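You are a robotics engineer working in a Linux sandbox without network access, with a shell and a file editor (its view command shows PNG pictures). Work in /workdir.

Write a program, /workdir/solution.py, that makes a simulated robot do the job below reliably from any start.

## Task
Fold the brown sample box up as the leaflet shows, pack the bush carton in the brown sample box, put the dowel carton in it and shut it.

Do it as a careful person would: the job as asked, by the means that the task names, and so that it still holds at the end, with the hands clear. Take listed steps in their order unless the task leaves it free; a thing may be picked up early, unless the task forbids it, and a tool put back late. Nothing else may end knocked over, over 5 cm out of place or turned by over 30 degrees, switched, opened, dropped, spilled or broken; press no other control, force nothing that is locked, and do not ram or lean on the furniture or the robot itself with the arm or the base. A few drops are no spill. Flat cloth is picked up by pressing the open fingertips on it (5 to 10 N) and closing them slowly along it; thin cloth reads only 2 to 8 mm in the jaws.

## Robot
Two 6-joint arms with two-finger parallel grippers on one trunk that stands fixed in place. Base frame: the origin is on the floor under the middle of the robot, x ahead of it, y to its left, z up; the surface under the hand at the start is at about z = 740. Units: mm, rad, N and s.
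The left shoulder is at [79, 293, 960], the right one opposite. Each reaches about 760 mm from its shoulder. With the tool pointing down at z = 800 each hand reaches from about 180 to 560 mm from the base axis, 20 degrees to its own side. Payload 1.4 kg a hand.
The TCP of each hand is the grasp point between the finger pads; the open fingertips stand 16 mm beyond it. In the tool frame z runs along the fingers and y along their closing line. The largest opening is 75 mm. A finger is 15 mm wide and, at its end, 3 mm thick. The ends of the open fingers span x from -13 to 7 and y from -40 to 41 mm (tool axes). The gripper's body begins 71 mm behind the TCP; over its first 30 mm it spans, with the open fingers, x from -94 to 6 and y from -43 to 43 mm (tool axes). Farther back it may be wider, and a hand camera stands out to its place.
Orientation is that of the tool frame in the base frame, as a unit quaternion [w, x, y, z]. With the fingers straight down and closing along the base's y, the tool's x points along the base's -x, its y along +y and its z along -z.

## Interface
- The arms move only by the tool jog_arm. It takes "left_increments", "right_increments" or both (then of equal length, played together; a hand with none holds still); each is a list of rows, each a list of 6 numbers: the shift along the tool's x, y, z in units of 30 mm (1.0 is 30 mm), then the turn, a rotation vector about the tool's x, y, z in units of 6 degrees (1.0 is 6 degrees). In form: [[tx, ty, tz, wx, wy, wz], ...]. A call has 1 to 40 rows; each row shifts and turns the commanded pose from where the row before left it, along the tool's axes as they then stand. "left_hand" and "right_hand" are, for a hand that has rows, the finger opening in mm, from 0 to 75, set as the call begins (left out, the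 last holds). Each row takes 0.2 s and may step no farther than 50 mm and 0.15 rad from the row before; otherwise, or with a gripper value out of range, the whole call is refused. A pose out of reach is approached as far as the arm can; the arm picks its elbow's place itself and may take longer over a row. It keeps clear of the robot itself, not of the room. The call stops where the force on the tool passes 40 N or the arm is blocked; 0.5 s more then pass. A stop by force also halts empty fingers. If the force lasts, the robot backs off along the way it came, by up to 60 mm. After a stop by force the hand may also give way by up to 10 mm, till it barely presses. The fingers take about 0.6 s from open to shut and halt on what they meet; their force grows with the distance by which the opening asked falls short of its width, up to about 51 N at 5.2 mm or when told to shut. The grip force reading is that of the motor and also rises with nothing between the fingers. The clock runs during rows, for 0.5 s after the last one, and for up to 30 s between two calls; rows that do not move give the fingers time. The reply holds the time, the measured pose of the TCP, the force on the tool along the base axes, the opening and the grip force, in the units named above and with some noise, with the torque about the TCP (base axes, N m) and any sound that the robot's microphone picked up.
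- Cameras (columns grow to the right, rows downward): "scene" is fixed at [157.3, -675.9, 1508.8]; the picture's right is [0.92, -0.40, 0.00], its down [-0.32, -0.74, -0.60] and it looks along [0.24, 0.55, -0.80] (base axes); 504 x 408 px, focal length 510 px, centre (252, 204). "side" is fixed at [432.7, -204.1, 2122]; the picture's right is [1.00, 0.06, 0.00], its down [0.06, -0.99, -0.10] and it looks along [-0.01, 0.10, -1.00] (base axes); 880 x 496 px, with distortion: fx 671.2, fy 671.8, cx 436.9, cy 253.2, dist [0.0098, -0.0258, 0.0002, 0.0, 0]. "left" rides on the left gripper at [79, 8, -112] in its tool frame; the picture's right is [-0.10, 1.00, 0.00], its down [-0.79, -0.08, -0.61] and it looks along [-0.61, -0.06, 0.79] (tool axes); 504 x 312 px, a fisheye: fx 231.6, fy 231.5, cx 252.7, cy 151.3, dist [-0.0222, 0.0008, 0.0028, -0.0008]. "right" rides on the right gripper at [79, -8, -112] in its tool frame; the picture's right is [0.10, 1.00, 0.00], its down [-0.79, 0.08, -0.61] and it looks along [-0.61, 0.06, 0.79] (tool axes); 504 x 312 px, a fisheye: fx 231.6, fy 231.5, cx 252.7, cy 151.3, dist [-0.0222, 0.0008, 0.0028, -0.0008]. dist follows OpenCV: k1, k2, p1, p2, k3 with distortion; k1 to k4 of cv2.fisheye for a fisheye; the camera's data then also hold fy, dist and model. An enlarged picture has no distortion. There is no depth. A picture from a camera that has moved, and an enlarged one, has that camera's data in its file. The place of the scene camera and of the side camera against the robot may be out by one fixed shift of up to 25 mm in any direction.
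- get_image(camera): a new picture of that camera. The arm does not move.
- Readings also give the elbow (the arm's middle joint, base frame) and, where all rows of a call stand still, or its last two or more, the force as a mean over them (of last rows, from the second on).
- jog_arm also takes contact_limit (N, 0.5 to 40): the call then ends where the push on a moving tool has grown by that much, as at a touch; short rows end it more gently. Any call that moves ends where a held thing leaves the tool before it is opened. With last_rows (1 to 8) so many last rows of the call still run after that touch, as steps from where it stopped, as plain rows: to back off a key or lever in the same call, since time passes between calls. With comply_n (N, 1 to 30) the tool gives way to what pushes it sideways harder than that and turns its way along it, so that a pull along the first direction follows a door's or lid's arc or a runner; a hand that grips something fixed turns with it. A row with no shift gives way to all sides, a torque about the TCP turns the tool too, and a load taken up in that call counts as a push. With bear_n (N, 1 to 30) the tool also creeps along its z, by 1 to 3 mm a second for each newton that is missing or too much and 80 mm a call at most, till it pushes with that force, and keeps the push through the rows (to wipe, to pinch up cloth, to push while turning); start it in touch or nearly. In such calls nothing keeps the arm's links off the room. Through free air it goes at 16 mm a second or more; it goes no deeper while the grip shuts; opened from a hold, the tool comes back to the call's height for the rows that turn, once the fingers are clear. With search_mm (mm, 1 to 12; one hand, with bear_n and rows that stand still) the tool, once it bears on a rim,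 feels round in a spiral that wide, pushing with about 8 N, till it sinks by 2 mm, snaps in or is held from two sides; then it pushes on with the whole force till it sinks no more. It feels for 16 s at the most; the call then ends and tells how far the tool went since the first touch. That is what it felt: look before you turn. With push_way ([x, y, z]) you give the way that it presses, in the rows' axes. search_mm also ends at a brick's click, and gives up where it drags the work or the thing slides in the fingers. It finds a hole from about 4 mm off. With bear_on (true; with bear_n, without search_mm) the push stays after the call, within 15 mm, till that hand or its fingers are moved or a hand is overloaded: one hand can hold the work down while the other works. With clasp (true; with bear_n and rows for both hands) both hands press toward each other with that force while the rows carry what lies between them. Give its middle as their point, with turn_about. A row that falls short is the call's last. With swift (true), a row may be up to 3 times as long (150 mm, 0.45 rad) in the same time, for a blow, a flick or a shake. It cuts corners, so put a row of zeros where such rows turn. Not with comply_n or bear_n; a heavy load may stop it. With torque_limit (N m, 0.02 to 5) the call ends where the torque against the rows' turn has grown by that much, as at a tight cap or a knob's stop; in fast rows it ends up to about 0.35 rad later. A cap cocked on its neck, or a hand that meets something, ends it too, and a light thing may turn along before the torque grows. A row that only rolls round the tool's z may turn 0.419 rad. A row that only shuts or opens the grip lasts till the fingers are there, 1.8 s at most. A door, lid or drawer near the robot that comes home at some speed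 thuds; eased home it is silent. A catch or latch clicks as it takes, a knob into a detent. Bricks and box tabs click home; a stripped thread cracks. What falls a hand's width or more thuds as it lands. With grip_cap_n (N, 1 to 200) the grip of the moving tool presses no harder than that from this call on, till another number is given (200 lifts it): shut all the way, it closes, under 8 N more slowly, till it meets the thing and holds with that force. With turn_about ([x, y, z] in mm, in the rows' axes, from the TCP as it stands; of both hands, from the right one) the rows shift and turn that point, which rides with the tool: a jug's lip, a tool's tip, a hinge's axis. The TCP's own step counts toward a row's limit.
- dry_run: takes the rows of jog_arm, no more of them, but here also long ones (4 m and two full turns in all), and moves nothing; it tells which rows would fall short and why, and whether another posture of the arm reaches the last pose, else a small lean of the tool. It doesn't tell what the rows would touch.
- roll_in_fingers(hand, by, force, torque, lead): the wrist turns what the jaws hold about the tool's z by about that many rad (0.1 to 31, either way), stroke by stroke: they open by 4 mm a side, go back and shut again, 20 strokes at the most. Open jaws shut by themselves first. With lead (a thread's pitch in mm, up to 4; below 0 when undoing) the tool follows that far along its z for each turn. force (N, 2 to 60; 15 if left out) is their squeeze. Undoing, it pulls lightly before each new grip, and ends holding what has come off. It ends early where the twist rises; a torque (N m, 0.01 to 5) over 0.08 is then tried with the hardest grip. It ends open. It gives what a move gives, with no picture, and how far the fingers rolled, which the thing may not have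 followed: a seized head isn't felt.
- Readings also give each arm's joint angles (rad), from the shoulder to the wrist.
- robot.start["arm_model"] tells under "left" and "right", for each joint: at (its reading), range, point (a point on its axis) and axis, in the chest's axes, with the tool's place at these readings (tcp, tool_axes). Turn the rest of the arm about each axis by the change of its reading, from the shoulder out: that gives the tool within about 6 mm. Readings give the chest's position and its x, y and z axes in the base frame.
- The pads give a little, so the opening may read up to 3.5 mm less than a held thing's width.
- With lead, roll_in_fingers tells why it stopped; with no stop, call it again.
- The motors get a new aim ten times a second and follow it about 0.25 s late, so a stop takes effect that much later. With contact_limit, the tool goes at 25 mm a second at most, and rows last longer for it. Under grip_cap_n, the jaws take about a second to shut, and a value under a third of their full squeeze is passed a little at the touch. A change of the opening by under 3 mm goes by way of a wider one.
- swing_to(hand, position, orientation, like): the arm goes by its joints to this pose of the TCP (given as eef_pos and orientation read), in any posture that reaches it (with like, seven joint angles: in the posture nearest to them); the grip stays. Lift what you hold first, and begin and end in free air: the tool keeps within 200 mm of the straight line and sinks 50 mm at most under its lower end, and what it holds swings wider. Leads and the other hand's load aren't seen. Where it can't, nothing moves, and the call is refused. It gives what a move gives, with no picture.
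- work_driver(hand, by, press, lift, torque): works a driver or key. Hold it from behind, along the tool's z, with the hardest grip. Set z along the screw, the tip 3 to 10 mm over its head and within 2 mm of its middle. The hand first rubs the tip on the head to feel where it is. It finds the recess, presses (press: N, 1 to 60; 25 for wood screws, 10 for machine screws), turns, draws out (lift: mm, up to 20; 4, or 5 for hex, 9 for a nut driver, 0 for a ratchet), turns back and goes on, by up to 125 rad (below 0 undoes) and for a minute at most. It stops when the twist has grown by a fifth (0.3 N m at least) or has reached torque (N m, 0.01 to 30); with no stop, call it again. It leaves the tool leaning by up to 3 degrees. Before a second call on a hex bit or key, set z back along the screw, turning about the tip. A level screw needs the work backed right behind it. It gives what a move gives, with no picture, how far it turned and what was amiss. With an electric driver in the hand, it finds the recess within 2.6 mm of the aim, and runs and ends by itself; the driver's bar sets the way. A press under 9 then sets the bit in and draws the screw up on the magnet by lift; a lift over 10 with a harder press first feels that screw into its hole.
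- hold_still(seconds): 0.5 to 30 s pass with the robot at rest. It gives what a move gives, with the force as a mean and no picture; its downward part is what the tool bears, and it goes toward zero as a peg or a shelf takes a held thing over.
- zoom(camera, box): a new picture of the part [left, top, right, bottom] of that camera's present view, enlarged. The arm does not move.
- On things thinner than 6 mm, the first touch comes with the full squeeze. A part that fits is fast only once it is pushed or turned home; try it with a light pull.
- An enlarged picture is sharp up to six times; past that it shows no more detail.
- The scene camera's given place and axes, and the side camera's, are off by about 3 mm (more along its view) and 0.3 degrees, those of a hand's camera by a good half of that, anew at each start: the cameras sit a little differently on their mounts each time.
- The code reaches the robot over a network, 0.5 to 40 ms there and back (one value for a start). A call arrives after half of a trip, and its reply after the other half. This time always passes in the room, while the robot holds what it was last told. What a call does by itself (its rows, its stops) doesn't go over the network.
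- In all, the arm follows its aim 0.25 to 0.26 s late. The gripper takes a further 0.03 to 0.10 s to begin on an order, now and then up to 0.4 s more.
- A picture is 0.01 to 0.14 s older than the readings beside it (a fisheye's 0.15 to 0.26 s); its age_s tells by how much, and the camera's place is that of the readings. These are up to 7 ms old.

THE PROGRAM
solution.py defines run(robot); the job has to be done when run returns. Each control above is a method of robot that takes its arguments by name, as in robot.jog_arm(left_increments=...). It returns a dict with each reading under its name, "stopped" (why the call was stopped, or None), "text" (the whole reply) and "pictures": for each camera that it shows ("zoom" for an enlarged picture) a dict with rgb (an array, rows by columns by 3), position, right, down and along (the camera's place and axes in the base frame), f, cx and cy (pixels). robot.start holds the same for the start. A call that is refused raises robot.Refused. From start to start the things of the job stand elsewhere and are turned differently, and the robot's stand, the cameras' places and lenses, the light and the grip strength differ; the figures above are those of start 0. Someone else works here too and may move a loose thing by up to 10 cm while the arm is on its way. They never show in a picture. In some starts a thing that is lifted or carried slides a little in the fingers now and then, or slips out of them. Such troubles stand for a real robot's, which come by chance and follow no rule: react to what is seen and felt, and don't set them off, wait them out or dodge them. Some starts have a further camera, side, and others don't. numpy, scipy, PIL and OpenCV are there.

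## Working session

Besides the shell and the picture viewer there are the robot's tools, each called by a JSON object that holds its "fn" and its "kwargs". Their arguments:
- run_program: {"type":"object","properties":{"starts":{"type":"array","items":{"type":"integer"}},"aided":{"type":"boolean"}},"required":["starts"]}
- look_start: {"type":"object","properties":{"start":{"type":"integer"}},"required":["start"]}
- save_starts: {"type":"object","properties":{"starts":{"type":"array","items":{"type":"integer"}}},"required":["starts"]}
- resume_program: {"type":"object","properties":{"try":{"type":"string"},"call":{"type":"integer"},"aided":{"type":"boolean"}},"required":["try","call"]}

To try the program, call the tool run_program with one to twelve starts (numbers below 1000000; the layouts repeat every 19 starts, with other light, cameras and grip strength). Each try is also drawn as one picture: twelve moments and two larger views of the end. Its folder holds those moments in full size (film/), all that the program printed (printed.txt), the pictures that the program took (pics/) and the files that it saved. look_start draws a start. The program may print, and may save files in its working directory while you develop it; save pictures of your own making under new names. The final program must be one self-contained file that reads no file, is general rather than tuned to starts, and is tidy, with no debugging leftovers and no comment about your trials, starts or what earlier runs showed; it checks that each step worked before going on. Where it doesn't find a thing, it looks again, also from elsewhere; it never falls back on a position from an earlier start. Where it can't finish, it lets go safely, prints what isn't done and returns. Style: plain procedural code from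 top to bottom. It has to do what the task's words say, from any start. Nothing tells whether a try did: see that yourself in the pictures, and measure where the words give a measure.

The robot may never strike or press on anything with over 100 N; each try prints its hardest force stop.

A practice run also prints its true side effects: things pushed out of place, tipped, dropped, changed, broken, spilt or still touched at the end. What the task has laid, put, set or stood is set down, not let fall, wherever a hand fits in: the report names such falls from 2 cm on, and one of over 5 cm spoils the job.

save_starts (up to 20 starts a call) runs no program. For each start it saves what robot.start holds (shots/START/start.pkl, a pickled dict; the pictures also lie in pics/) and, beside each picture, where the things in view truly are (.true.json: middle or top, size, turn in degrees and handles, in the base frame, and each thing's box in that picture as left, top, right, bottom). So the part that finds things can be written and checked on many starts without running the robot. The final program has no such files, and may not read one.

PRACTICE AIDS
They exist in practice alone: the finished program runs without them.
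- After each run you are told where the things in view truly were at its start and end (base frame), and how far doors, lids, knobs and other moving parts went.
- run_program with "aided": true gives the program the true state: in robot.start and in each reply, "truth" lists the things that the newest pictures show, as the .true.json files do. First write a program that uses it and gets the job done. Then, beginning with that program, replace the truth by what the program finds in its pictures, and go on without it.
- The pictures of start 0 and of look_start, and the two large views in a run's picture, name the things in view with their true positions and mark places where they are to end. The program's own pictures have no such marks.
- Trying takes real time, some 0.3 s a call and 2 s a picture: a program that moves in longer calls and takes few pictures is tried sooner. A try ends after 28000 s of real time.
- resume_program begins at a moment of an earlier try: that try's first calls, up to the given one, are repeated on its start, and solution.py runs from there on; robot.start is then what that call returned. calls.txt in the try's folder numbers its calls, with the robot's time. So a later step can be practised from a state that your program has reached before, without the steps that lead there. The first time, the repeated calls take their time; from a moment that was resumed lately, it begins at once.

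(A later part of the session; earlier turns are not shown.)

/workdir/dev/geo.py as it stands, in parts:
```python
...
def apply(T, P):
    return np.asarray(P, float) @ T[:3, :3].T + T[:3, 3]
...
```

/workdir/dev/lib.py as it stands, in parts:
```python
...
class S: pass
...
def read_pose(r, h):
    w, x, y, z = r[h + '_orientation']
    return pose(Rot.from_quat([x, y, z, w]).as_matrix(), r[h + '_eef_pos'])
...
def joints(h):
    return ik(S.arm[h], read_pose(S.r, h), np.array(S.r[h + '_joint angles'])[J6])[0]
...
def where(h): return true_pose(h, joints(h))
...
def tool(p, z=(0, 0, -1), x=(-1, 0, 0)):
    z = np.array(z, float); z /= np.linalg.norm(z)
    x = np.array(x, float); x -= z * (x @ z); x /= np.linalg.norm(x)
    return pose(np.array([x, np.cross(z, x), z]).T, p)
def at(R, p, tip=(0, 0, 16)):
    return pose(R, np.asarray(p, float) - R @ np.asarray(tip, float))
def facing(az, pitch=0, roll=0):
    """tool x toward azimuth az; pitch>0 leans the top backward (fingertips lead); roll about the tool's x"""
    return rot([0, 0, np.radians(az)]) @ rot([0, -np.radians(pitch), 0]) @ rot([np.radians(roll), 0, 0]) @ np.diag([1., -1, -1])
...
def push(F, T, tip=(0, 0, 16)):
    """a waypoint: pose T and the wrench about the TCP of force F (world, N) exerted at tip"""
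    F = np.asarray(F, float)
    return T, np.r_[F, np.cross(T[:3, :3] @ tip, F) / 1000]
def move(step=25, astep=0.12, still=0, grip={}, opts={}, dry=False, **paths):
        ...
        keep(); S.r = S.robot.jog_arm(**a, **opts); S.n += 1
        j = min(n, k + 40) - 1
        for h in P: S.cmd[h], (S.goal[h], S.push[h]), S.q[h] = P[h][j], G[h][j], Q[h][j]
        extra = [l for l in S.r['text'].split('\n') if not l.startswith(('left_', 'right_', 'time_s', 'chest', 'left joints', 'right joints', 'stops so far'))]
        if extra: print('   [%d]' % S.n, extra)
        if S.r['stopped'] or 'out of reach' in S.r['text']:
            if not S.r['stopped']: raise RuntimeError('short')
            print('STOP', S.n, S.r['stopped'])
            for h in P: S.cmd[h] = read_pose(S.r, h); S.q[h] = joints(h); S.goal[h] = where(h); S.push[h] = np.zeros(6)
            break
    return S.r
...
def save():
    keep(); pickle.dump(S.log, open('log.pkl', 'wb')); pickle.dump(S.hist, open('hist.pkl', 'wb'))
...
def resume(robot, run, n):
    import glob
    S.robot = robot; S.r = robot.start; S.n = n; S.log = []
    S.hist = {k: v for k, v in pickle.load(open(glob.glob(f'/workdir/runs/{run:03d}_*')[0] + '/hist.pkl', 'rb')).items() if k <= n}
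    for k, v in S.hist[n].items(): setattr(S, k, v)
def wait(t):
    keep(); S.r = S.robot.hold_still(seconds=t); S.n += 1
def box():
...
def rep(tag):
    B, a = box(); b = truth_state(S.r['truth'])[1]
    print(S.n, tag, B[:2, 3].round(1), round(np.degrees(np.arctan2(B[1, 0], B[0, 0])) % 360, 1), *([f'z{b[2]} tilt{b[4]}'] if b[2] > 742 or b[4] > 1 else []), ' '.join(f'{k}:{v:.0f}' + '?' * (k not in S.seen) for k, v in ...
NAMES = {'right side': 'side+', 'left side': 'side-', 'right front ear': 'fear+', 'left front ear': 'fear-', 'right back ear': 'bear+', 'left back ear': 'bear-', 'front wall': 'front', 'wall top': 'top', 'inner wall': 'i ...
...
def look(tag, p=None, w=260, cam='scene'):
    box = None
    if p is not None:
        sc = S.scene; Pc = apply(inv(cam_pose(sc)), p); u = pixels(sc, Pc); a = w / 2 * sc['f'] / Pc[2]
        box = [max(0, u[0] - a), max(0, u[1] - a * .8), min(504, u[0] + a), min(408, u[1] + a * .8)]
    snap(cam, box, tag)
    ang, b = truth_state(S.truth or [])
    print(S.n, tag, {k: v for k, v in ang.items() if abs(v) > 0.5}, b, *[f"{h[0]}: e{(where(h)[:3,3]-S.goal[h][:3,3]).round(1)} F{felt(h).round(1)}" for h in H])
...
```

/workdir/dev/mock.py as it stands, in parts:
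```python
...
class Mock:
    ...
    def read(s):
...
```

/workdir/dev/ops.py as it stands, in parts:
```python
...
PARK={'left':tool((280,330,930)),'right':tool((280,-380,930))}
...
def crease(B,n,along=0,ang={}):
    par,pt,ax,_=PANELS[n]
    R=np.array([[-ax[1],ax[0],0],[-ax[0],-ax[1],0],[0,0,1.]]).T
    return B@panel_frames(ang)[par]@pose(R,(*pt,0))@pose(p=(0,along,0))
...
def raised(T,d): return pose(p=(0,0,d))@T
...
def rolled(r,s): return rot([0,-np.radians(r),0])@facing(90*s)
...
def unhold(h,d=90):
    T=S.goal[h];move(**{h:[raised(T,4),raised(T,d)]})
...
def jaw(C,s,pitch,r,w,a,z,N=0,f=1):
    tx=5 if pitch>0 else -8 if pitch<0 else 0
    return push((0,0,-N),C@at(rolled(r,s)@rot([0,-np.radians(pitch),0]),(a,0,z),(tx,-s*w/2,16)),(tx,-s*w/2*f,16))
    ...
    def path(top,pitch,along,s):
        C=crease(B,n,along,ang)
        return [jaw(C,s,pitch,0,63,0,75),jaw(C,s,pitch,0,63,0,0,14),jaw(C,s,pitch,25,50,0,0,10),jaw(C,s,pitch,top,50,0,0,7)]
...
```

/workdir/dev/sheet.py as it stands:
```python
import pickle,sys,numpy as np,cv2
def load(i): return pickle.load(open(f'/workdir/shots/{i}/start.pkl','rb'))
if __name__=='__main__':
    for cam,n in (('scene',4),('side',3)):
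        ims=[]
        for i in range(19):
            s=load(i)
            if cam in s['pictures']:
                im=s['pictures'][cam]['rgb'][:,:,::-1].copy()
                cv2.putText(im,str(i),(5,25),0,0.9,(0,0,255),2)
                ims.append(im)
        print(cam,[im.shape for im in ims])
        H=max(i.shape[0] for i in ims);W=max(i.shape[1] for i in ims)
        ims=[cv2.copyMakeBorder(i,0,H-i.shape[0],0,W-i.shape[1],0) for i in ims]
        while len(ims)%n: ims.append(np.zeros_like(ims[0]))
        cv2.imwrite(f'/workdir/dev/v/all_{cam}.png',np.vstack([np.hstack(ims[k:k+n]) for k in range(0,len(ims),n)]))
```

View /workdir/dev/v/a.png

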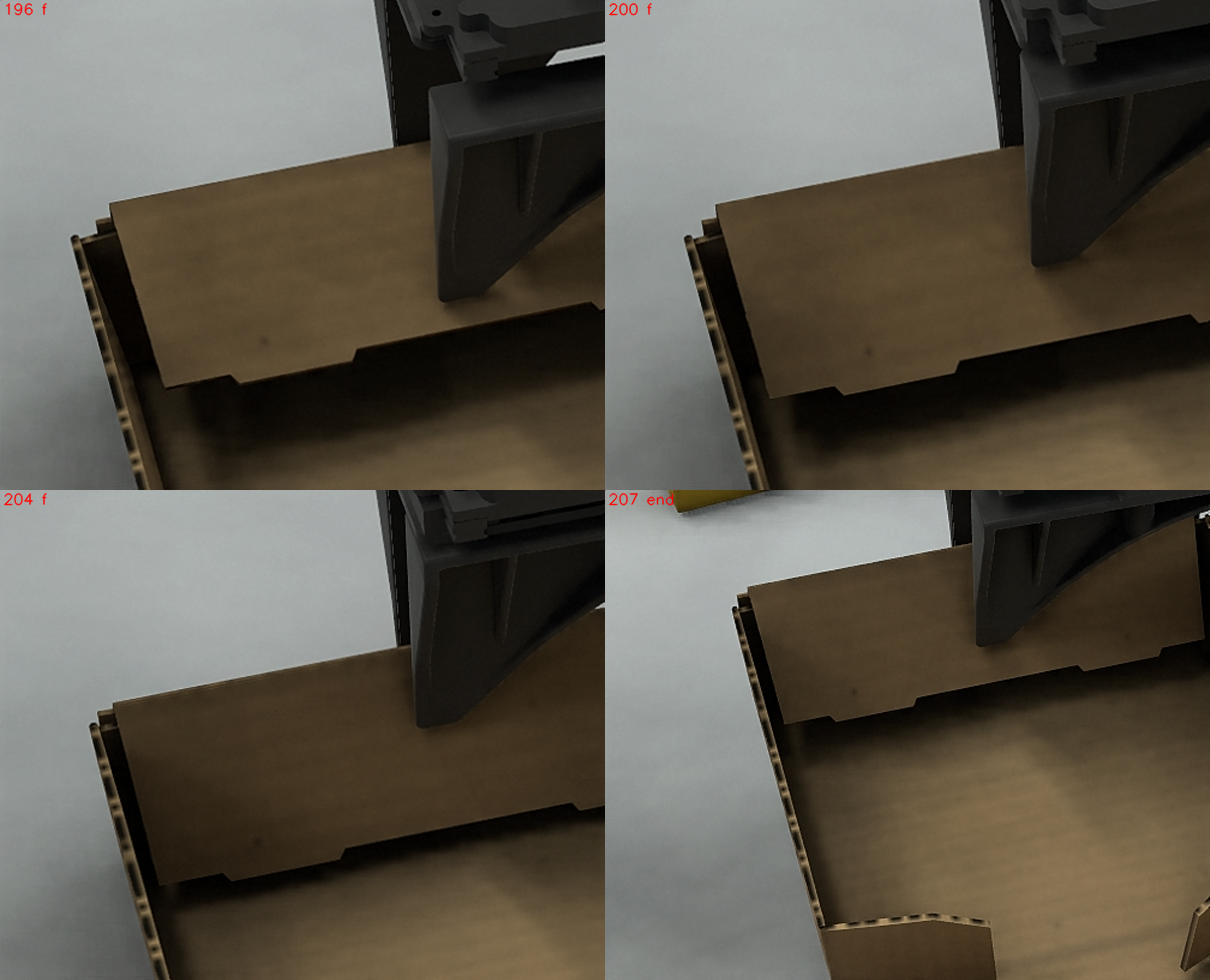

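```bash
cd /workdir; cat > solution.py <<'E'
import sys; sys.path.insert(0,'/workdir/dev')
from ops import *
def run(robot):
  try:
    resume(robot,41,204)
    h='left';s=1;pitch=0
    B,ang=box();C=crease(B,'front')
    def P(*v): return jaw(C,s,pitch,*v)
    def say(t): rep(str(t)+str(apply(inv(C)@where(h),(0,-s*S.r['left_width']/2,16))[::2].round())+f" F{np.linalg.norm(S.r['left_force']):.0f} G{S.r['left_gripper_force']:.0f}")
    for w in (34,28,24):
        move(left=P(0,w,-w+3,12,3),grip={h:w},step=6,still=3);say(w)
        move(left=P(0,10,-8.5,12,3),grip={h:0},step=6,still=4);say('shut')
        wait(2);say('wait')
    look('f',apply(B,(40,-70,35)),170)
    move(left=P(0,10,-8.5,14),grip={h:30},still=2);say('open')
    move(left=P(0,10,-8.5,100));rep('up')
    look('end',apply(B,(40,-70,35)),250)
  finally: save()
E
```

```text
(no output)
```

{"fn": "resume_program", "kwargs": {"try": "041_start0", "call": 204, "aided": true}}

```text
start 0: the program ran to its end; ended at 467 s after 13 calls; force stops 0; side effects: sample box front is still touched; sample box inner is still touched; picture: runs/042_start0/film.png
truly, at the start (base frame, mm): brown sample box middle [389.0, -144.0, 741.0], turned -175.0 degrees; bush carton middle [468.0, 199.0, 748.0], turned 18.0 degrees; brown sample box inside top [389.0, -146.0, 743.0], turned -175.0 degrees; dowel carton middle [366.0, 298.0, 748.0], turned -1.0 degrees; brown sample box inner wall middle [376.0, 21.0, 741.0], turned to -0.0 degrees (shut 90.0, open 0.0); brown sample box wall top middle [378.0, -10.0, 741.0], turned to -0.0 degrees (shut 90.0, open 0.0); brown sample box right side middle [270.0, -154.0, 741.0], turned to -0.0 degrees (shut 90.0, open 0.0); brown sample box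 right front ear middle [262.0, -52.0, 741.0], turned to -0.0 degrees (shut 90.0, open 0.0); brown sample box front wall middle [381.0, -40.0, 741.0], turned to -0.0 degrees (shut 90.0, open 0.0); brown sample box right back ear middle [279.0, -256.0, 741.0], turned to 0.0 degrees (shut 90.0, open 0.0); brown sample box left front ear middle [499.0, -32.0, 741.0], turned to -0.0 degrees (shut 90.0, open 0.0); brown sample box back wall middle [398.0, -248.0, 741.0], turned to -0.0 degrees (shut 90.0, open 0.0); brown sample box left side middle [508.0, -135.0, 741.0], turned to -0.0 degrees (shut 90.0, open 0.0); brown sample box right lid wing middle [298.0, -359.0, 741.0], turned to 0.0 degrees (shut 90.0, open 0.0); brown sample box lid middle [406.0, -347.0, 741.0], turned to 0.0 degrees (shut 90.0, open 0.0); brown sample box left back ear middle [516.0, -237.0, 741.0], turned to 0.0 degrees (shut 90.0, open 0.0)
truly, at the end (base frame, mm): brown sample box middle [398.0, -6.0, 812.0], turned 173.0 degrees; bush carton middle [482.0, 285.0, 748.0], turned -1.0 degrees; brown sample box inside top [398.0, -8.0, 813.0], turned 173.0 degrees; dowel carton middle [366.0, 298.0, 748.0], turned -1.0 degrees; brown sample box front wall middle [407.0, 63.0, 855.0], turned to 89.2 degrees (shut 90.0, open 0.0); brown sample box inner wall middle [405.0, 48.0, 859.0], turned to 116.5 degrees (shut 90.0, open 0.0); brown sample box wall top middle [406.0, 55.0, 884.0], turned to 41.4 degrees (shut 90.0, open 0.0); brown sample box right front ear middle [344.0, 67.0, 855.0], turned to 89.5 degrees (shut 90.0, open 0.0); brown sample box right side middle [306.0, 0.0, 839.0], turned to 88.1 degrees (shut 90.0, open 0.0); brown sample box left side middle [489.0, -23.0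, 839.0], turned to 88.1 degrees (shut 90.0, open 0.0); brown sample box right back ear middle [325.0, -80.0, 824.0], turned to 80.0 degrees (shut 90.0, open 0.0); brown sample box left back ear middle [452.0, -102.0, 823.0], turned to 67.3 degrees (shut 90.0, open 0.0); brown sample box back wall middle [385.0, -107.0, 790.0], turned to -1.2 degrees (shut 90.0, open 0.0); brown sample box lid middle [373.0, -203.0, 768.0], turned to -0.2 degrees (shut 90.0, open 0.0); brown sample box right lid wing middle [266.0, -193.0, 767.0], turned to 0.2 degrees (shut 90.0, open 0.0); brown sample box left lid wing middle [480.0, -220.0, 768.0], turned to 0.3 degrees (shut 90.0, open 0.0)
truly, parts that move: brown sample box inner wall turns from 90 (shut) to 0 (open) degrees: -0 at the start, -0 to 125.3 on the way, 116.5 at the end; brown sample box wall top turns from 90 (shut) to 0 (open) degrees: -0 at the start, -0 to 57.6 on the way, 41.4 at the end; brown sample box right side turns from 90 (shut) to 0 (open) degrees: -0 at the start, -0 to 88.1 on the way, 88.1 at the end; brown sample box right front ear turns from 90 (shut) to 0 (open) degrees: -0 at the start, -0 to 91.3 on the way, 89.5 at the end; brown sample box front wall turns from 90 (shut) to 0 (open) degrees: -0 at the start, -0 to 90.6 on the way, 89.2 at the end; brown sample box right back ear turns from 90 (shut) to 0 (open) degrees: 0 at the start, 0 to 81 on the way, 80 at the end; brown sample box left front ear turns from 90 (shut) to 0 (open) degrees: -0 at the start, -0 to 91.4 on the way, 89.5 at the end; brown sample box back wall turns from 90 (shut) to 0 (open) degrees: -0 at the start, -1.2 to 0.1 on the way, -1.2 at the end
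205 34[-26.   7.] F3 G1 [395.7 -12. ] 173.1 side+:86 side-:86 fear+:90 fear-:90 bear+:81 bear-:67 front:90 top:23 inner:125 w 33.8 0.0
206 shut[-6.  1.] F8 G46 [395.  -16.1] 172.5 side+:87 side-:87 fear+:90 fear-:90 bear+:81 bear-:67 front:91 top:55 inner:124 w 8.5 0.0
207 wait[-4.  1.] F3 G46 [395.  -16.1] 172.5 side+:88 side-:88 fear+:90 fear-:90 bear+:81 bear-:67 front:90 top:57 inner:122 w 8.5 0.0
208 28[-17.   1.] F5 G3 [397.4 -11. ] 172.9 side+:87 side-:87 fear+:90 fear-:90 bear+:80 bear-:67 front:90 top:42 inner:118 w 25.9 0.0
209 shut[-7.  1.] F3 G52 [395.8 -19.9] 173.0 side+:88 side-:88 fear+:90 fear-:90 bear+:80 bear-:67 front:90 top:57 inner:122 w 8.5 0.0
210 wait[-7.  1.] F2 G51 [395.7 -19.9] 173.0 side+:88 side-:88 fear+:90 fear-:90 bear+:80 bear-:67 front:90 top:58 inner:122 w 8.5 0.0
211 24[-16.   1.] F2 G1 [396.7 -11.9] 173.0 side+:88 side-:88 fear+:90 fear-:90 bear+:80 bear-:67 front:90 top:47 inner:116 w 23.9 0.0
212 shut[-6.  1.] F3 G51 [395.6 -18.2] 172.8 side+:88 side-:88 fear+:90 fear-:90 bear+:80 bear-:67 front:90 top:57 inner:122 w 8.5 0.0
213 wait[-6.  1.] F1 G51 [395.4 -18.2] 172.8 side+:88 side-:88 fear+:90 fear-:90 bear+:80 bear-:67 front:90 top:58 inner:122 w 8.5 0.0
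214 f {'front': 90.5, 'inner': 121.8, 'top': 57.6, 'fear+': 90.0, 'fear-': 89.9, 'side+': 87.8, 'side-': 87.8, 'bear+': 80.1, 'bear-': 67.2, 'back': -0.6} [395.0, -18.0, 742.0, 173.0, 0] l: e[ -3.    1.8 -11.1] F[0.3 0.1 1. ] r: e[-0.4  0.9 -0.2] F[-0.3 -0.1  0.2]
215 open[-17.   5.] F6 G3 [396.2  -9.2] 172.9 z744.0 tilt0 side+:88 side-:88 fear+:90 fear-:90 bear+:80 bear-:67 front:89 top:43 inner:115 w 27.8 0.0
216 up [398.   -5.5] 173.0 z812.0 tilt12 side+:88 side-:88 fear+:90 fear-:90 bear+:80 bear-:67 front:89 top:41 inner:116 w 27.6 0.0
217 end {'front': 89.2, 'inner': 116.5, 'top': 41.4, 'fear+': 89.5, 'fear-': 89.5, 'side+': 88.1, 'side-': 88.1, 'bear+': 80.0, 'bear-': 67.3, 'back': -1.2} [398.0, -6.0, 812.0, 173.0, 12] l: e[-1.4  1.5 -8.5] F[ 0.4 -0.2  2.9] r: e[-0.4  0.9 -0.2] F[-0.3 -0.1  0.2]
```

```bash
cd /workdir
cat > solution.py <<'E'
import sys; sys.path.insert(0,'/workdir/dev')
from ops import *
def run(robot):
  try:
    resume(robot,42,213)
    h='left';s=1
    B,ang=box();C=crease(B,'front')
    def P(along,pitch,z,N=0): return push((0,0,-N),C@at(rolled(0,s)@rot([0,np.radians(pitch),0]),(-3.5,along,z),(-8,0,16)),(-90,0,-71))
    def say(t): rep(str(t)+str(apply(inv(C)@where(h),(-8,0,16)).round())+str(apply(inv(C)@where(h),(-94,0,-71)).round())+f" F{np.linalg.norm(S.r['left_force']):.0f} G{S.r['left_gripper_force']:.0f}")
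    move(left=P(0,0,14),grip={h:14},still=2);say('loose')
    move(left=[P(20,10,20),P(40,22,22)],step=8,astep=.06);say('pitched')
    move(left=P(40,22,12),grip={h:10.5},step=4,still=2);say('down')
    for N in (5,10,15,20):
        move(left=P(40,22,9,N),step=4,still=2);say(N)
    look('f',apply(B,(0,-70,45)),220)
    wait(4);say('wait')
    move(left=P(40,22,14),grip={h:16},still=2);say('loose')
    move(left=P(40,22,14),grip={h:70},still=2);say('open')
    move(left=P(20,0,100));rep('up')
    look('end',apply(B,(0,-70,35)),250)
  finally: save()
E
cd dev; python3 mock.py "(395,-18,172.9)" 2>&1 | grep -v "grip\|lifted" | tail -4|cut -c1-100
```

```text
221 f {'side+': 87.8, 'side-': 87.8, 'fear+': 90.0, 'fear-': 89.9, 'bear+': 80.1, 'bear-': 67.2, 'fr
226 end {'side+': 87.8, 'side-': 87.8, 'fear+': 90.0, 'fear-': 89.9, 'bear+': 80.1, 'bear-': 67.2, '
mock done
```

{"fn": "resume_program", "kwargs": {"try": "042_start0", "call": 213, "aided": true}}

```text
start 0: the program ran to its end; ended at 487 s after 13 calls; force stops 0; side effects: none; picture: runs/043_start0/film.png
truly, at the start (base frame, mm): brown sample box middle [389.0, -144.0, 741.0], turned -175.0 degrees; bush carton middle [468.0, 199.0, 748.0], turned 18.0 degrees; brown sample box inside top [389.0, -146.0, 743.0], turned -175.0 degrees; dowel carton middle [366.0, 298.0, 748.0], turned -1.0 degrees; brown sample box inner wall middle [376.0, 21.0, 741.0], turned to -0.0 degrees (shut 90.0, open 0.0); brown sample box wall top middle [378.0, -10.0, 741.0], turned to -0.0 degrees (shut 90.0, open 0.0); brown sample box right side middle [270.0, -154.0, 741.0], turned to -0.0 degrees (shut 90.0, open 0.0); brown sample box right front ear middle [262.0, -52.0, 741.0], turned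 to -0.0 degrees (shut 90.0, open 0.0); brown sample box front wall middle [381.0, -40.0, 741.0], turned to -0.0 degrees (shut 90.0, open 0.0); brown sample box right back ear middle [279.0, -256.0, 741.0], turned to 0.0 degrees (shut 90.0, open 0.0); brown sample box left front ear middle [499.0, -32.0, 741.0], turned to -0.0 degrees (shut 90.0, open 0.0); brown sample box back wall middle [398.0, -248.0, 741.0], turned to -0.0 degrees (shut 90.0, open 0.0); brown sample box left side middle [508.0, -135.0, 741.0], turned to -0.0 degrees (shut 90.0, open 0.0); brown sample box right lid wing middle [298.0, -359.0, 741.0], turned to 0.0 degrees (shut 90.0, open 0.0); brown sample box lid middle [406.0, -347.0, 741.0], turned to 0.0 degrees (shut 90.0, open 0.0); brown sample box left back ear middle [516.0, -237.0, 741.0], turned to 0.0 degrees (shut 90.0, open 0.0)
truly, at the end (base frame, mm): brown sample box middle [349.0, -13.0, 742.0], turned 158.0 degrees; bush carton middle [482.0, 285.0, 748.0], turned -1.0 degrees; brown sample box inside top [349.0, -14.0, 743.0], turned 158.0 degrees; dowel carton middle [366.0, 298.0, 748.0], turned -1.0 degrees; brown sample box inner wall middle [382.0, 67.0, 802.0], turned to 73.8 degrees (shut 90.0, open 0.0); brown sample box wall top middle [391.0, 90.0, 788.0], turned to 32.5 degrees (shut 90.0, open 0.0); brown sample box front wall middle [385.0, 74.0, 763.0], turned to 51.8 degrees (shut 90.0, open 0.0); brown sample box right front ear middle [317.0, 84.0, 772.0], turned to 82.0 degrees (shut 90.0, open 0.0); brown sample box left front ear middle [440.0, 34.0, 772.0], turned to 81.9 degrees (shut 90.0, open 0.0); brown sample box right side middle [261.0, 23.0, 769.0], turned to 83.2 degrees (shut 90.0, open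 0.0); brown sample box left side middle [437.0, -49.0, 769.0], turned to 82.9 degrees (shut 90.0, open 0.0); brown sample box right back ear middle [258.0, -60.0, 772.0], turned to 80.0 degrees (shut 90.0, open 0.0); brown sample box left back ear middle [380.0, -117.0, 772.0], turned to 67.5 degrees (shut 90.0, open 0.0); brown sample box back wall middle [310.0, -109.0, 742.0], turned to -0.0 degrees (shut 90.0, open 0.0); brown sample box lid middle [272.0, -201.0, 741.0], turned to 0.0 degrees (shut 90.0, open 0.0); brown sample box right lid wing middle [171.0, -163.0, 742.0], turned to 0.2 degrees (shut 90.0, open 0.0)
truly, parts that move: brown sample box inner wall turns from 90 (shut) to 0 (open) degrees: -0 at the start, -0 to 125.3 on the way, 73.8 at the end; brown sample box wall top turns from 90 (shut) to 0 (open) degrees: -0 at the start, -0 to 58.5 on the way, 32.5 at the end; brown sample box right side turns from 90 (shut) to 0 (open) degrees: -0 at the start, -0 to 87.9 on the way, 83.2 at the end; brown sample box right front ear turns from 90 (shut) to 0 (open) degrees: -0 at the start, -0 to 90 on the way, 82 at the end; brown sample box front wall turns from 90 (shut) to 0 (open) degrees: -0 at the start, -0 to 90.6 on the way, 51.8 at the end; brown sample box right back ear turns from 90 (shut) to 0 (open) degrees: 0 at the start, 0 to 80.9 on the way, 80 at the end; brown sample box left front ear turns from 90 (shut) to 0 (open) degrees: -0 at the start, -0 to 89.9 on the way, 81.9 at the end; brown sample box back wall turns from 90 (shut) to 0 (open) degrees: -0 at the start, -0.9 to 2.4 on the way, -0 at the end
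214 loose[-1.  3.  5.][ -1. -84.  90.] F3 G4 [389.5 -12. ] 173.1 z744.0 tilt1 side+:88 side-:88 fear+:90 fear-:90? bear+:80 bear-:67 front:90 top:54 inner:121 w 12.7 0.0
215 pitched[-4. 38. 18.][ -3. -74.  68.] F9 G1 [355.1 -13. ] 173.2 z759.0 tilt11 side+:88 side-:88 fear+:90 fear-:90? bear+:80 bear-:67 front:90 top:54 inner:120 back:2 w 14.4 0.0
216 down[-5. 38. 18.][ -4. -74.  68.] F6 G10 [356.4 -15.7] 174.1 z758.0 tilt10 side+:88 side-:88 fear+:90 fear-:90? bear+:80 bear-:67 front:90 top:56 inner:122 back:2 wing-:2 w 10.1 0.0
217 5[-6. 38. 17.][ -5. -75.  66.] F9 G10 [357.4 -17. ] 174.3 z758.0 tilt10 side+:88 side-:88 fear+:90 fear-:90? bear+:80 bear-:67 front:90 top:58 inner:121 wing-:2 w 9.6 0.0
218 10[-7. 38. 16.][ -6. -74.  66.] F14 G12 [358.  -18.6] 174.7 z757.0 tilt10 side+:88 side-:88 fear+:90 fear-:90? bear+:80 bear-:68 front:90 top:58 inner:121 wing-:2 w 9.6 0.0
219 15[-9. 39. 16.][ -7. -74.  65.] F19 G12 [358.  -19.3] 174.7 z758.0 tilt10 side+:88 side-:88 fear+:90 fear-:90? bear+:80 bear-:68 front:90 top:58 inner:121 wing-:2 w 9.4 0.0
220 20[-10.  40.  15.][ -7. -72.  63.] F24 G5 [357.7 -19.2] 174.4 z758.0 tilt10 side+:88 side-:88 fear+:90 fear-:90? bear+:80 bear-:68 front:90 top:57 inner:120 back:2 wing-:2 w 11.2 0.0
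221 f {'front': 90.4, 'inner': 119.6, 'top': 57.4, 'fear+': 89.9, 'fear-': 89.9, 'side+': 87.9, 'side-': 87.8, 'bear+': 80.0, 'bear-': 67.5, 'back': 2.3, 'lid': 1.3} [358.0, -19.0, 758.0, 174.0, 10] l: e[-0.7 -5.6  6.1] F[-10.1   1.3 -20.3] r: e[-0.4  1.  -0.4] F[-0.3 -0.1  0.3]
222 wait[-10.  40.  15.][ -7. -72.  63.] F23 G4 [357.7 -19. ] 174.4 z758.0 tilt10 side+:88 side-:88 fear+:90 fear-:90 bear+:80 bear-:68 front:90 top:57 inner:120 back:2 wing-:2? w 11.2 0.0
223 loose[-8. 38. 18.][ -6. -74.  67.] F4 G1 [355.  -14.9] 171.7 z758.0 tilt10 side+:88 side-:88 fear+:90 fear-:90 bear+:80 bear-:68 front:90 top:53 inner:119 back:2 wing-:2? w 16.4 0.0
224 open[-6. 40. 20.][ -3. -73.  68.] F3 G0 [349.4  -6.2] 157.9 side+:86 side-:86 fear+:89 fear-:89 bear+:80 bear-:68 front:87 top:38 inner:94 wing-:2? w 69.9 0.0
225 up [349.  -12.8] 157.8 side+:83 side-:83 fear+:82 fear-:82 bear+:80 bear-:68 front:52 top:32 inner:74 wing-:2? w 69.9 0.0
226 end {'inner': 73.8, 'top': 32.5, 'front': 51.8, 'fear+': 82.0, 'fear-': 81.9, 'side+': 83.2, 'side-': 82.9, 'bear+': 80.0, 'bear-': 67.5} [349.0, -13.0, 742.0, 158.0, 0] l: e[ 0.7  1.2 -5.7] F[0.5 0.  1.9] r: e[-0.5  1.1 -0.4] F[-0.3  0.   0.3]
```

```bash
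cd /workdir; cat >> dev/ops.py <<'E'
def front_roll(h,o,pitch=-22,along=40):
    B,ang=box();C=crease(B,'front',along);s=1
    def P(r,w,a,z,N=0): return jaw(C,s,pitch,r,w,a,z,N)
    def Q(z,N): return push((0,0,-N),P(0,10,-8.5,z)[0],(-90,0,-71))
    def say(t): rep(str(t)+str(apply(inv(C)@where(h),(-8,-s*S.r[h+'_width']/2,16))[::2].round())+f" F{np.linalg.norm(S.r[h+'_force']):.0f} G{S.r[h+'_gripper_force']:.0f}")
    move(**{h:P(-35,0,140,70)},grip={h:0})
    D=B@at(facing(90,-42),(0,45,2))
    move(**{o:raised(D,90)},grip={o:0})
    move(**{o:[raised(D,6),push((0,0,-14),D)]},step=20)
    move(**{h:[P(*p) for p in ((-35,0,135,6),(-35,0,95,6),(-35,0,80,35),(-25,0,50,72),(-10,0,10,88),(0,0,-25,82),(0,0,-40,70))]},step=12);say('swept')
    move(**{h:P(0,52,-44,66)},grip={h:52},step=8);say('open')
    move(**{h:P(0,52,-44,30,4)},step=8,still=1);say('down')
    for w in (34,30):
        move(**{h:P(0,10,-8.5,14,3)},grip={h:0},step=8,still=4);say('shut')
        move(**{h:P(0,w,-w+3,12,2)},grip={h:w},step=8,still=2);say(w)
    move(**{h:P(0,10,-8.5,12,2)},grip={h:0},step=8,still=4);say('shut')
    move(**{h:Q(10,0)},grip={h:11},still=1);say('loose')
    for N in (6,12,18,24):
        move(**{h:Q(9,N)},still=2);say(N)
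    wait(4);say('wait')
    move(**{h:Q(12,0)},grip={h:16},still=2);say('loose')
    move(**{h:P(0,60,-45,14)},grip={h:60},still=2);say('open')
    move(**{h:P(0,60,-45,100)});rep('up')
    unhold(o)
E
cat > solution.py <<'E'
import sys; sys.path.insert(0,'/workdir/dev')
from ops import *
def run(robot):
  try:
    resume(robot,39,178)
    front_roll('left','right')
    move(left=PARK['left'],right=tool((200,-560,960),x=(-1,1.5,0)))
    look('end',apply(box()[0],(0,-30,35)),280)
  finally: save()
E
cd dev; python3 mock.py "(395,-18,172.9)" 2>&1 | grep -v "grip\|lifted" | tail -14|cut -c1-100
```

```text
Traceback (most recent call last):
  File "/workdir/dev/mock.py", line 42, in <module>
    runpy.run_path('/workdir/solution.py')['run'](Mock())
    ~~~~~~~~~~~~~~~~~~~~~~~~~~~~~~~~~~~~~~~~~~~~~^^^^^^^^
  File "/workdir/solution.py", line 6, in run
    front_roll('left','right')
    ~~~~~~~~~~^^^^^^^^^^^^^^^^
  File "/workdir/dev/ops.py", line 157, in front_roll
    move(**{h:[P(*p) for p in ((-35,0,135,6),(-35,0,95,6),(-35,0,80,35),(-25,0,50,72),(-10,0,10,88),
    ~~~~^^^^^^^^^^^^^^^^^^^^^^^^^^^^^^^^^^^^^^^^^^^^^^^^^^^^^^^^^^^^^^^^^^^^^^^^^^^^^^^^^^^^^^^^^^^^
  File "/workdir/dev/lib.py", line 80, in move
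    if e > 1: raise RuntimeError(f'UNREACHABLE {h} {T[:3, 3].round()} {q.round(2)} {e:.1f}')
              ^^^^^^^^^^^^^^^^^^^^^^^^^^^^^^^^^^^^^^^^^^^^^^^^^^^^^^^^^^^^^^^^^^^^^^^^^^^^^^
RuntimeError: UNREACHABLE left [361.  48. 841.] [0.58 1.1  0.82 1.54 1.35 0.31] 3.3
```

```bash
cd /workdir; sed -i 's/(-10,0,10,88),(0,0,-25,82),(0,0,-40,70))/(-20,0,10,88),(-15,0,-25,82),(-8,0,-40,70))/; s/pitch=-22,along=40/pitch=-22,along=48/; s/move(\*\*{h:P(0,52,-44,66)},grip={h:52}/move(**{h:P(-4,52,-44,66)},grip={h:52}/; s/move(\*\*{h:P(0,60,-45,100)})/move(**{h:P(-15,60,-45,90)})/' dev/ops.py; cd dev; python3 mock.py "(395,-18,172.9)" 2>&1 | grep -v "grip\|lifted" | tail -14|cut -c1-100
```

```text
201 end {'side+': 83.3, 'side-': 83.0, 'fear+': 80.4, 'fear-': 81.2, 'bear+': 81.0, 'bear-': 81.9, '
mock done
```

{"fn": "resume_program", "kwargs": {"try": "039_start0", "call": 178, "aided": true}}

```text
start 0: the program ran to its end; ended at 454 s after 23 calls; force stops 1, the hardest at 40 N; side effects: none; picture: runs/044_start0/film.png
truly, at the start (base frame, mm): brown sample box middle [389.0, -144.0, 741.0], turned -175.0 degrees; bush carton middle [468.0, 199.0, 748.0], turned 18.0 degrees; brown sample box inside top [389.0, -146.0, 743.0], turned -175.0 degrees; dowel carton middle [366.0, 298.0, 748.0], turned -1.0 degrees; brown sample box inner wall middle [376.0, 21.0, 741.0], turned to -0.0 degrees (shut 90.0, open 0.0); brown sample box wall top middle [378.0, -10.0, 741.0], turned to -0.0 degrees (shut 90.0, open 0.0); brown sample box right side middle [270.0, -154.0, 741.0], turned to -0.0 degrees (shut 90.0, open 0.0); brown sample box right front ear middle [262.0, -52.0, 741.0], turned to -0.0 degrees (shut 90.0, open 0.0); brown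 sample box front wall middle [381.0, -40.0, 741.0], turned to -0.0 degrees (shut 90.0, open 0.0); brown sample box right back ear middle [279.0, -256.0, 741.0], turned to 0.0 degrees (shut 90.0, open 0.0); brown sample box left front ear middle [499.0, -32.0, 741.0], turned to -0.0 degrees (shut 90.0, open 0.0); brown sample box back wall middle [398.0, -248.0, 741.0], turned to -0.0 degrees (shut 90.0, open 0.0); brown sample box left side middle [508.0, -135.0, 741.0], turned to -0.0 degrees (shut 90.0, open 0.0); brown sample box right lid wing middle [298.0, -359.0, 741.0], turned to 0.0 degrees (shut 90.0, open 0.0); brown sample box lid middle [406.0, -347.0, 741.0], turned to 0.0 degrees (shut 90.0, open 0.0); brown sample box left back ear middle [516.0, -237.0, 741.0], turned to 0.0 degrees (shut 90.0, open 0.0)
truly, at the end (base frame, mm): brown sample box middle [380.0, -122.0, 742.0], turned 171.0 degrees; bush carton middle [482.0, 285.0, 748.0], turned -1.0 degrees; brown sample box inside top [380.0, -124.0, 743.0], turned 171.0 degrees; dowel carton middle [366.0, 298.0, 748.0], turned -1.0 degrees; brown sample box lid flap middle [332.0, -416.0, 742.0], turned to 0.2 degrees (shut 90.0, open 0.0); brown sample box right lid wing middle [240.0, -308.0, 742.0], turned to 0.2 degrees (shut 90.0, open 0.0); brown sample box lid middle [347.0, -323.0, 741.0], turned to 0.0 degrees (shut 90.0, open 0.0); brown sample box left lid wing middle [453.0, -343.0, 742.0], turned to 0.3 degrees (shut 90.0, open 0.0); brown sample box inner wall middle [398.0, -12.0, 817.0], turned to 46.2 degrees (shut 90.0, open 0.0); brown sample box wall top middle [398.0, -10.0, 787.0], turned to 1.5 degrees (shut 90.0, open 0.0); brown sample box right front ear middle [325.0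, -34.0, 774.0], turned to 80.4 degrees (shut 90.0, open 0.0); brown sample box back wall middle [363.0, -225.0, 742.0], turned to -0.0 degrees (shut 90.0, open 0.0); brown sample box right back ear middle [300.0, -188.0, 774.0], turned to 80.7 degrees (shut 90.0, open 0.0); brown sample box front wall middle [395.0, -29.0, 763.0], turned to 51.2 degrees (shut 90.0, open 0.0); brown sample box left back ear middle [436.0, -209.0, 775.0], turned to 82.4 degrees (shut 90.0, open 0.0); brown sample box left front ear middle [461.0, -56.0, 775.0], turned to 80.8 degrees (shut 90.0, open 0.0)
truly, parts that move: brown sample box inner wall turns from 90 (shut) to 0 (open) degrees: -0 at the start, -0 to 92 on the way, 46.2 at the end; brown sample box wall top turns from 90 (shut) to 0 (open) degrees: -0 at the start, -1 to 14 on the way, 1.5 at the end; brown sample box right side turns from 90 (shut) to 0 (open) degrees: -0 at the start, -0 to 86.4 on the way, 79.1 at the end; brown sample box right front ear turns from 90 (shut) to 0 (open) degrees: -0 at the start, -1 to 137.5 on the way, 80.4 at the end; brown sample box front wall turns from 90 (shut) to 0 (open) degrees: -0 at the start, -0.5 to 93.7 on the way, 51.2 at the end; brown sample box right back ear turns from 90 (shut) to 0 (open) degrees: 0 at the start, 0 to 81.3 on the way, 80.7 at the end; brown sample box left front ear turns from 90 (shut) to 0 (open) degrees: -0 at the start, -1 to 138.7 on the way, 80.8 at the end; brown sample box back wall turns from 90 (shut) to 0 (open) degrees: -0 at the start, -0.8 to 0.2 on the way, -0 at the end
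w 51.7 0.0
184 down[-41.  58.] F13 G0 [395.1 -18.2] 172.8 side+:80 side-:81 fear+:87 fear-:87 bear+:81 bear-:82 front:77 top:11 inner:92 w 51.7 0.0
185 shut[ 1. 58.] F19 G39 [394.9 -18.2] 172.9 side+:80 side-:80 fear+:88 fear-:88 bear+:81 bear-:82 front:84 top:9 inner:82 w 0.0 0.0
186 34[-12.  58.] F18 G0 [394.9 -18.2] 172.9 side+:80 side-:80 fear+:113 fear-:113 bear+:81 bear-:82 front:94 top:13 inner:79 w 33.5 0.0
187 shut[-3. 59.] F19 G34 [394.9 -18.2] 172.9 side+:80 side-:80 fear+:89 fear-:89 bear+:81 bear-:82 front:87 top:9 inner:79 w 0.0 0.0
188 30[-12.  58.] F18 G0 [394.9 -18.2] 172.9 side+:80 side-:80 fear+:109 fear-:109 bear+:81 bear-:82 front:93 top:14 inner:78 w 29.6 0.0
189 shut[-4. 59.] F18 G40 [394.9 -18.2] 172.9 side+:80 side-:80 fear+:89 fear-:89 bear+:81 bear-:82 front:89 top:8 inner:80 w 0.0 0.0
190 loose[-9. 58.] F16 G0 [394.9 -18.2] 172.9 side+:80 side-:80 fear+:99 fear-:99 bear+:81 bear-:82 front:92 top:11 inner:81 w 11.1 0.0
191 6[-9. 57.] F22 G0 [394.9 -18.2] 172.9 side+:80 side-:80 fear+:99 fear-:99 bear+:81 bear-:82 front:92 top:12 inner:83 w 11.1 0.0
192 12[-9. 56.] F27 G0 [394.7 -18.2] 172.9 side+:80 side-:80 fear+:99 fear-:99 bear+:81 bear-:82 front:92 top:12 inner:83 w 11.1 0.0
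193 18[-9. 53.] F33 G0 [394.7 -18. ] 173.1 side+:80 side-:80 fear+:99 fear-:99 bear+:81 bear-:82 front:92 top:12 inner:83 w 11.1 0.0
   [194] ['stopped in row 5 (left hand): the arm was blocked (hand on something outside); the commanded pose is now the measured one']
STOP 194 stopped in row 5 (left hand): the arm was blocked (hand on something outside); the commanded pose is now the measured one
194 24[-11.  65.] F4 G0 [388.8 -61.9] 176.2 side+:80 side-:80 fear+:82 fear-:82 bear+:81 bear-:82 front:60 top:2 inner:52 w 11.1 0.0
195 wait[-11.  60.] F2 G0 [390.  -63.6] 175.7 side+:80 side-:80 fear+:82 fear-:82 bear+:81 bear-:82 front:59 top:2 inner:54 w 11.1 0.0
196 loose[-8.  4.] F1 G0 [386.8 -91.9] 171.8 side+:79 side-:79 fear+:81 fear-:81 bear+:81 bear-:82 front:57 top:2 inner:48 w 16.0 0.0
197 open[-42.   0.] F3 G0 [ 379.6 -120.5] 170.4 side+:79 side-:79 fear+:80 fear-:81 bear+:81 bear-:82 front:54 inner:46 w 60.5 0.0
198 up [ 378.8 -122.2] 170.5 side+:79 side-:79 fear+:80 fear-:81 bear+:81 bear-:82 front:52 inner:46 w 60.5 0.0
201 end {'inner': 46.2, 'top': 1.5, 'fear+': 80.4, 'bear+': 80.7, 'front': 51.2, 'bear-': 82.4, 'fear-': 80.8} [380.0, -122.0, 742.0, 171.0, 0] l: e[  4.8  -0.5 -12. ] F[-1.2 -0.9 10.3] r: e[ 29.3   1.  -59. ] F[-14.6  -7.6  30.9]
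```

```bash
cd /workdir
python3 - <<'E'
s=open('dev/lib.py').read()
s=s.replace("for h in P: S.cmd[h] = read_pose(S.r, h); S.q[h] = joints(h); S.goal[h] = where(h); S.push[h] = np.zeros(6)","for h in H: S.cmd[h] = read_pose(S.r, h); S.q[h] = joints(h); S.goal[h] = where(h); S.push[h] = np.zeros(6)")
open('dev/lib.py','w').write(s)
s=open('dev/ops.py').read()
s=s.replace("""    move(**{h:P(-4,52,-44,66)},grip={h:52},step=8);say('open')
""","""    move(**{h:P(-4,72,-44,68)},grip={h:72},step=10);say('open')
    move(**{h:P(0,72,-46,42)},step=8);say('down')
    move(**{h:P(0,50,-46,40)},grip={h:50},step=4);say('gather')
""").replace("move(**{h:P(0,52,-44,30,4)},step=8,still=1);say('down')","move(**{h:P(0,50,-45,30,4)},step=8,still=1);say('down')").replace("for N in (6,12,18,24):","for N in (6,12,17):")
open('dev/ops.py','w').write(s)
s=open('solution.py').read().replace("resume(robot,39,178)","resume(robot,39,178)")
E
cd dev; python3 mock.py "(395,-18,172.9)" 2>&1 | grep -v "grip\|lifted" | tail -14|cut -c1-100
```

```text
  CLEAR 183 34 ('finger', 'finger', 0) 4
202 end {'side+': 83.3, 'side-': 83.0, 'fear+': 80.4, 'fear-': 81.2, 'bear+': 81.0, 'bear-': 81.9, '
mock done
```

{"fn": "resume_program", "kwargs": {"try": "039_start0", "call": 178, "aided": true}}

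```text
start 0: the program ran to its end; ended at 458 s after 24 calls; force stops 0; side effects: none; picture: runs/045_start0/film.png
truly, at the start (base frame, mm): brown sample box middle [389.0, -144.0, 741.0], turned -175.0 degrees; bush carton middle [468.0, 199.0, 748.0], turned 18.0 degrees; brown sample box inside top [389.0, -146.0, 743.0], turned -175.0 degrees; dowel carton middle [366.0, 298.0, 748.0], turned -1.0 degrees; brown sample box inner wall middle [376.0, 21.0, 741.0], turned to -0.0 degrees (shut 90.0, open 0.0); brown sample box wall top middle [378.0, -10.0, 741.0], turned to -0.0 degrees (shut 90.0, open 0.0); brown sample box right side middle [270.0, -154.0, 741.0], turned to -0.0 degrees (shut 90.0, open 0.0); brown sample box right front ear middle [262.0, -52.0, 741.0], turned to -0.0 degrees (shut 90.0, open 0.0); brown sample box front wall middle [381.0, -40.0, 741.0], turned to -0.0 degrees (shut 90.0, open 0.0); brown sample box right back ear middle [279.0, -256.0, 741.0], turned to 0.0 degrees (shut 90.0, open 0.0); brown sample box left front ear middle [499.0, -32.0, 741.0], turned to -0.0 degrees (shut 90.0, open 0.0); brown sample box back wall middle [398.0, -248.0, 741.0], turned to -0.0 degrees (shut 90.0, open 0.0); brown sample box left side middle [508.0, -135.0, 741.0], turned to -0.0 degrees (shut 90.0, open 0.0); brown sample box right lid wing middle [298.0, -359.0, 741.0], turned to 0.0 degrees (shut 90.0, open 0.0); brown sample box lid middle [406.0, -347.0, 741.0], turned to 0.0 degrees (shut 90.0, open 0.0); brown sample box left back ear middle [516.0, -237.0, 741.0], turned to 0.0 degrees (shut 90.0, open 0.0)
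truly, at the end (base frame, mm): brown sample box middle [395.0, -18.0, 741.0], turned 173.0 degrees; bush carton middle [482.0, 285.0, 748.0], turned -1.0 degrees; brown sample box inside top [395.0, -20.0, 743.0], turned 173.0 degrees; dowel carton middle [366.0, 298.0, 748.0], turned -1.0 degrees; brown sample box wall top middle [409.0, 93.0, 788.0], turned to 34.9 degrees (shut 90.0, open 0.0); brown sample box right front ear middle [340.0, 67.0, 772.0], turned to 81.9 degrees (shut 90.0, open 0.0); brown sample box inner wall middle [406.0, 68.0, 801.0], turned to 72.4 degrees (shut 90.0, open 0.0); brown sample box front wall middle [407.0, 75.0, 763.0], turned to 51.2 degrees (shut 90.0, open 0.0); brown sample box lid flap middle [358.0, -313.0, 742.0], turned to 0.2 degrees (shut 90.0, open 0.0); brown sample box left front ear middle [471.0, 51.0, 772.0], turned to 81.7 degrees (shut 90.0, open 0.0); brown sample box right side middle [301.0, -6.0, 769.0], turned to 83.2 degrees (shut 90.0, open 0.0); brown sample box right lid wing middle [262.0, -209.0, 742.0], turned to 0.2 degrees (shut 90.0, open 0.0); brown sample box lid middle [370.0, -219.0, 742.0], turned to -0.2 degrees (shut 90.0, open 0.0); brown sample box left side middle [490.0, -30.0, 769.0], turned to 82.9 degrees (shut 90.0, open 0.0); brown sample box right back ear middle [320.0, -87.0, 772.0], turned to 81.0 degrees (shut 90.0, open 0.0)
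truly, parts that move: brown sample box inner wall turns from 90 (shut) to 0 (open) degrees: -0 at the start, -0 to 124.8 on the way, 72.4 at the end; brown sample box wall top turns from 90 (shut) to 0 (open) degrees: -0 at the start, -0.3 to 63.8 on the way, 34.9 at the end; brown sample box right side turns from 90 (shut) to 0 (open) degrees: -0 at the start, -0 to 88 on the way, 83.2 at the end; brown sample box right front ear turns from 90 (shut) to 0 (open) degrees: -0 at the start, -0 to 91.4 on the way, 81.9 at the end; brown sample box front wall turns from 90 (shut) to 0 (open) degrees: -0 at the start, -0 to 90.6 on the way, 51.2 at the end; brown sample box right back ear turns from 90 (shut) to 0 (open) degrees: 0 at the start, 0 to 81 on the way, 81 at the end; brown sample box left front ear turns from 90 (shut) to 0 (open) degrees: -0 at the start, -0 to 91.1 on the way, 81.7 at the end; brown sample box back wall turns from 90 (shut) to 0 (open) degrees: -0 at the start, -0.2 to 0.3 on the way, 0.1 at the end
18.2] 172.8 side+:80 side-:80 fear+:89 fear-:89 bear+:81 bear-:82 front:88 top:12 inner:71 w 71.8 0.0
184 down[-48.  50.] F3 G0 [395.1 -18.2] 172.8 side+:80 side-:80 fear+:89 fear-:89 bear+:81 bear-:82 front:88 top:12 inner:93 w 71.8 0.0
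185 gather[-47.  48.] F5 G0 [395.1 -18.2] 172.8 side+:81 side-:80 fear+:91 fear-:90 bear+:81 bear-:82 front:90 top:10 inner:96 w 49.7 0.0
186 down[-45.  42.] F9 G0 [395.1 -18.2] 172.8 side+:81 side-:81 fear+:91 fear-:91 bear+:81 bear-:82 front:91 top:11 inner:102 w 49.7 0.0
187 shut[-26.  41.] F12 G50 [395.1 -18.2] 172.8 side+:83 side-:82 fear+:90 fear-:90 bear+:81 bear-:82 front:90 top:11 inner:114 w 26.9 0.0
188 34[-33.  34.] F10 G2 [395.1 -18.2] 172.8 side+:84 side-:84 fear+:90 fear-:90 bear+:81 bear-:82 front:90 top:14 inner:115 w 34.1 0.0
189 shut[-20.  33.] F13 G44 [394.9 -18.2] 172.9 side+:85 side-:85 fear+:90 fear-:90 bear+:81 bear-:82 front:90 top:26 inner:118 w 21.6 0.0
190 30[-28.  22.] F8 G7 [395.1 -18.2] 172.8 side+:86 side-:86 fear+:90 fear-:90 bear+:81 bear-:82 front:90 top:24 inner:122 w 29.9 0.0
191 shut[-7. 21.] F3 G50 [394.9 -18.2] 172.9 side+:87 side-:87 fear+:90 fear-:90 bear+:81 bear-:82 front:91 top:55 inner:124 w 8.3 0.0
192 loose[-7. 21.] F10 G41 [395.1 -18.2] 172.8 side+:88 side-:88 fear+:90 fear-:90 bear+:81 bear-:82 front:91 top:53 inner:125 w 8.7 0.0
193 6[-10.  19.] F10 G6 [395.3 -18.1] 172.7 side+:88 side-:88 fear+:90 fear-:90 bear+:81 bear-:82 front:90 top:54 inner:120 w 11.8 0.0
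194 12[-10.  17.] F15 G4 [395.3 -18.1] 172.7 side+:88 side-:88 fear+:90 fear-:90 bear+:81 bear-:82 front:90 top:55 inner:120 w 11.4 0.0
195 17[-9. 17.] F20 G2 [395.3 -18.1] 172.7 side+:88 side-:88 fear+:90 fear-:90 bear+:81 bear-:82 front:90 top:57 inner:119 w 11.3 0.0
196 wait[-9. 17.] F20 G3 [395.2 -17.9] 172.9 side+:88 side-:88 fear+:90 fear-:90 bear+:81 bear-:82 front:90 top:60 inner:116 w 11.4 0.0
197 loose[-12.  20.] F4 G0 [395.2 -17.9] 172.9 side+:88 side-:88 fear+:90 fear-:90 bear+:81 bear-:82 front:90 top:64 inner:107 w 16.2 0.0
198 open[-45.  16.] F2 G0 [395.2 -17.9] 172.9 side+:86 side-:86 fear+:89 fear-:89 bear+:81 bear-:82 front:86 top:43 inner:90 w 60.3 0.0
199 up [395.2 -18.2] 172.9 side+:83 side-:83 fear+:82 fear-:82 bear+:81 bear-:82 front:51 top:35 inner:72 w 60.3 0.0
202 end {'top': 34.9, 'fear+': 81.9, 'inner': 72.4, 'front': 51.2, 'fear-': 81.7, 'side+': 83.2, 'side-': 82.9, 'bear+': 81.0} [395.0, -18.0, 741.0, 173.0, 0] l: e[ 0.1 -2.2 -1. ] F[0.3 0.2 0.6] r: e[-0.7  1.1 -0.2] F[-0.4  0.2  0.2]
```

```bash
cd /workdir; cat > solution.py <<'E'
import sys; sys.path.insert(0,'/workdir/dev')
from ops import *
def run(robot):
  try:
    resume(robot,45,191)
    h='left';o='right';pitch=-22
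    B,ang=box();C=crease(B,'front',48);s=1
    def P(r,w,a,z,N=0): return jaw(C,s,pitch,r,w,a,z,N)
    def Q(z,N,r=0): return push((0,0,-N),P(r,10,-8.5,z)[0],(-90,0,-71))
    def say(t):
        a=box()[1];print(S.n,t,apply(inv(C)@where(h),(-8,-s*S.r[h+'_width']/2,16))[::2].round(),f"F{np.linalg.norm(S.r[h+'_force']):.0f} G{S.r[h+'_gripper_force']:.0f} w{S.r[h+'_width']}",[a[n] for n in ('side+','front','top','inner')])
    move(**{h:Q(15,0)},grip={h:7.5},still=3);say('loose')
    for N in (10,20):
        move(**{h:Q(15,N)},still=2);say(N)
    wait(3);say('wait')
    for r in (4,-3,6,-3,0):
        move(**{h:Q(15,20,r)},still=2,astep=.05);say(f'roll{r}')
    move(**{h:Q(15,0)},grip={h:16},still=2);say('loose')
    move(**{h:P(0,40,-25,14)},grip={h:40},still=2);say('open')
  finally: save()
E
```

```text
(no output)
```

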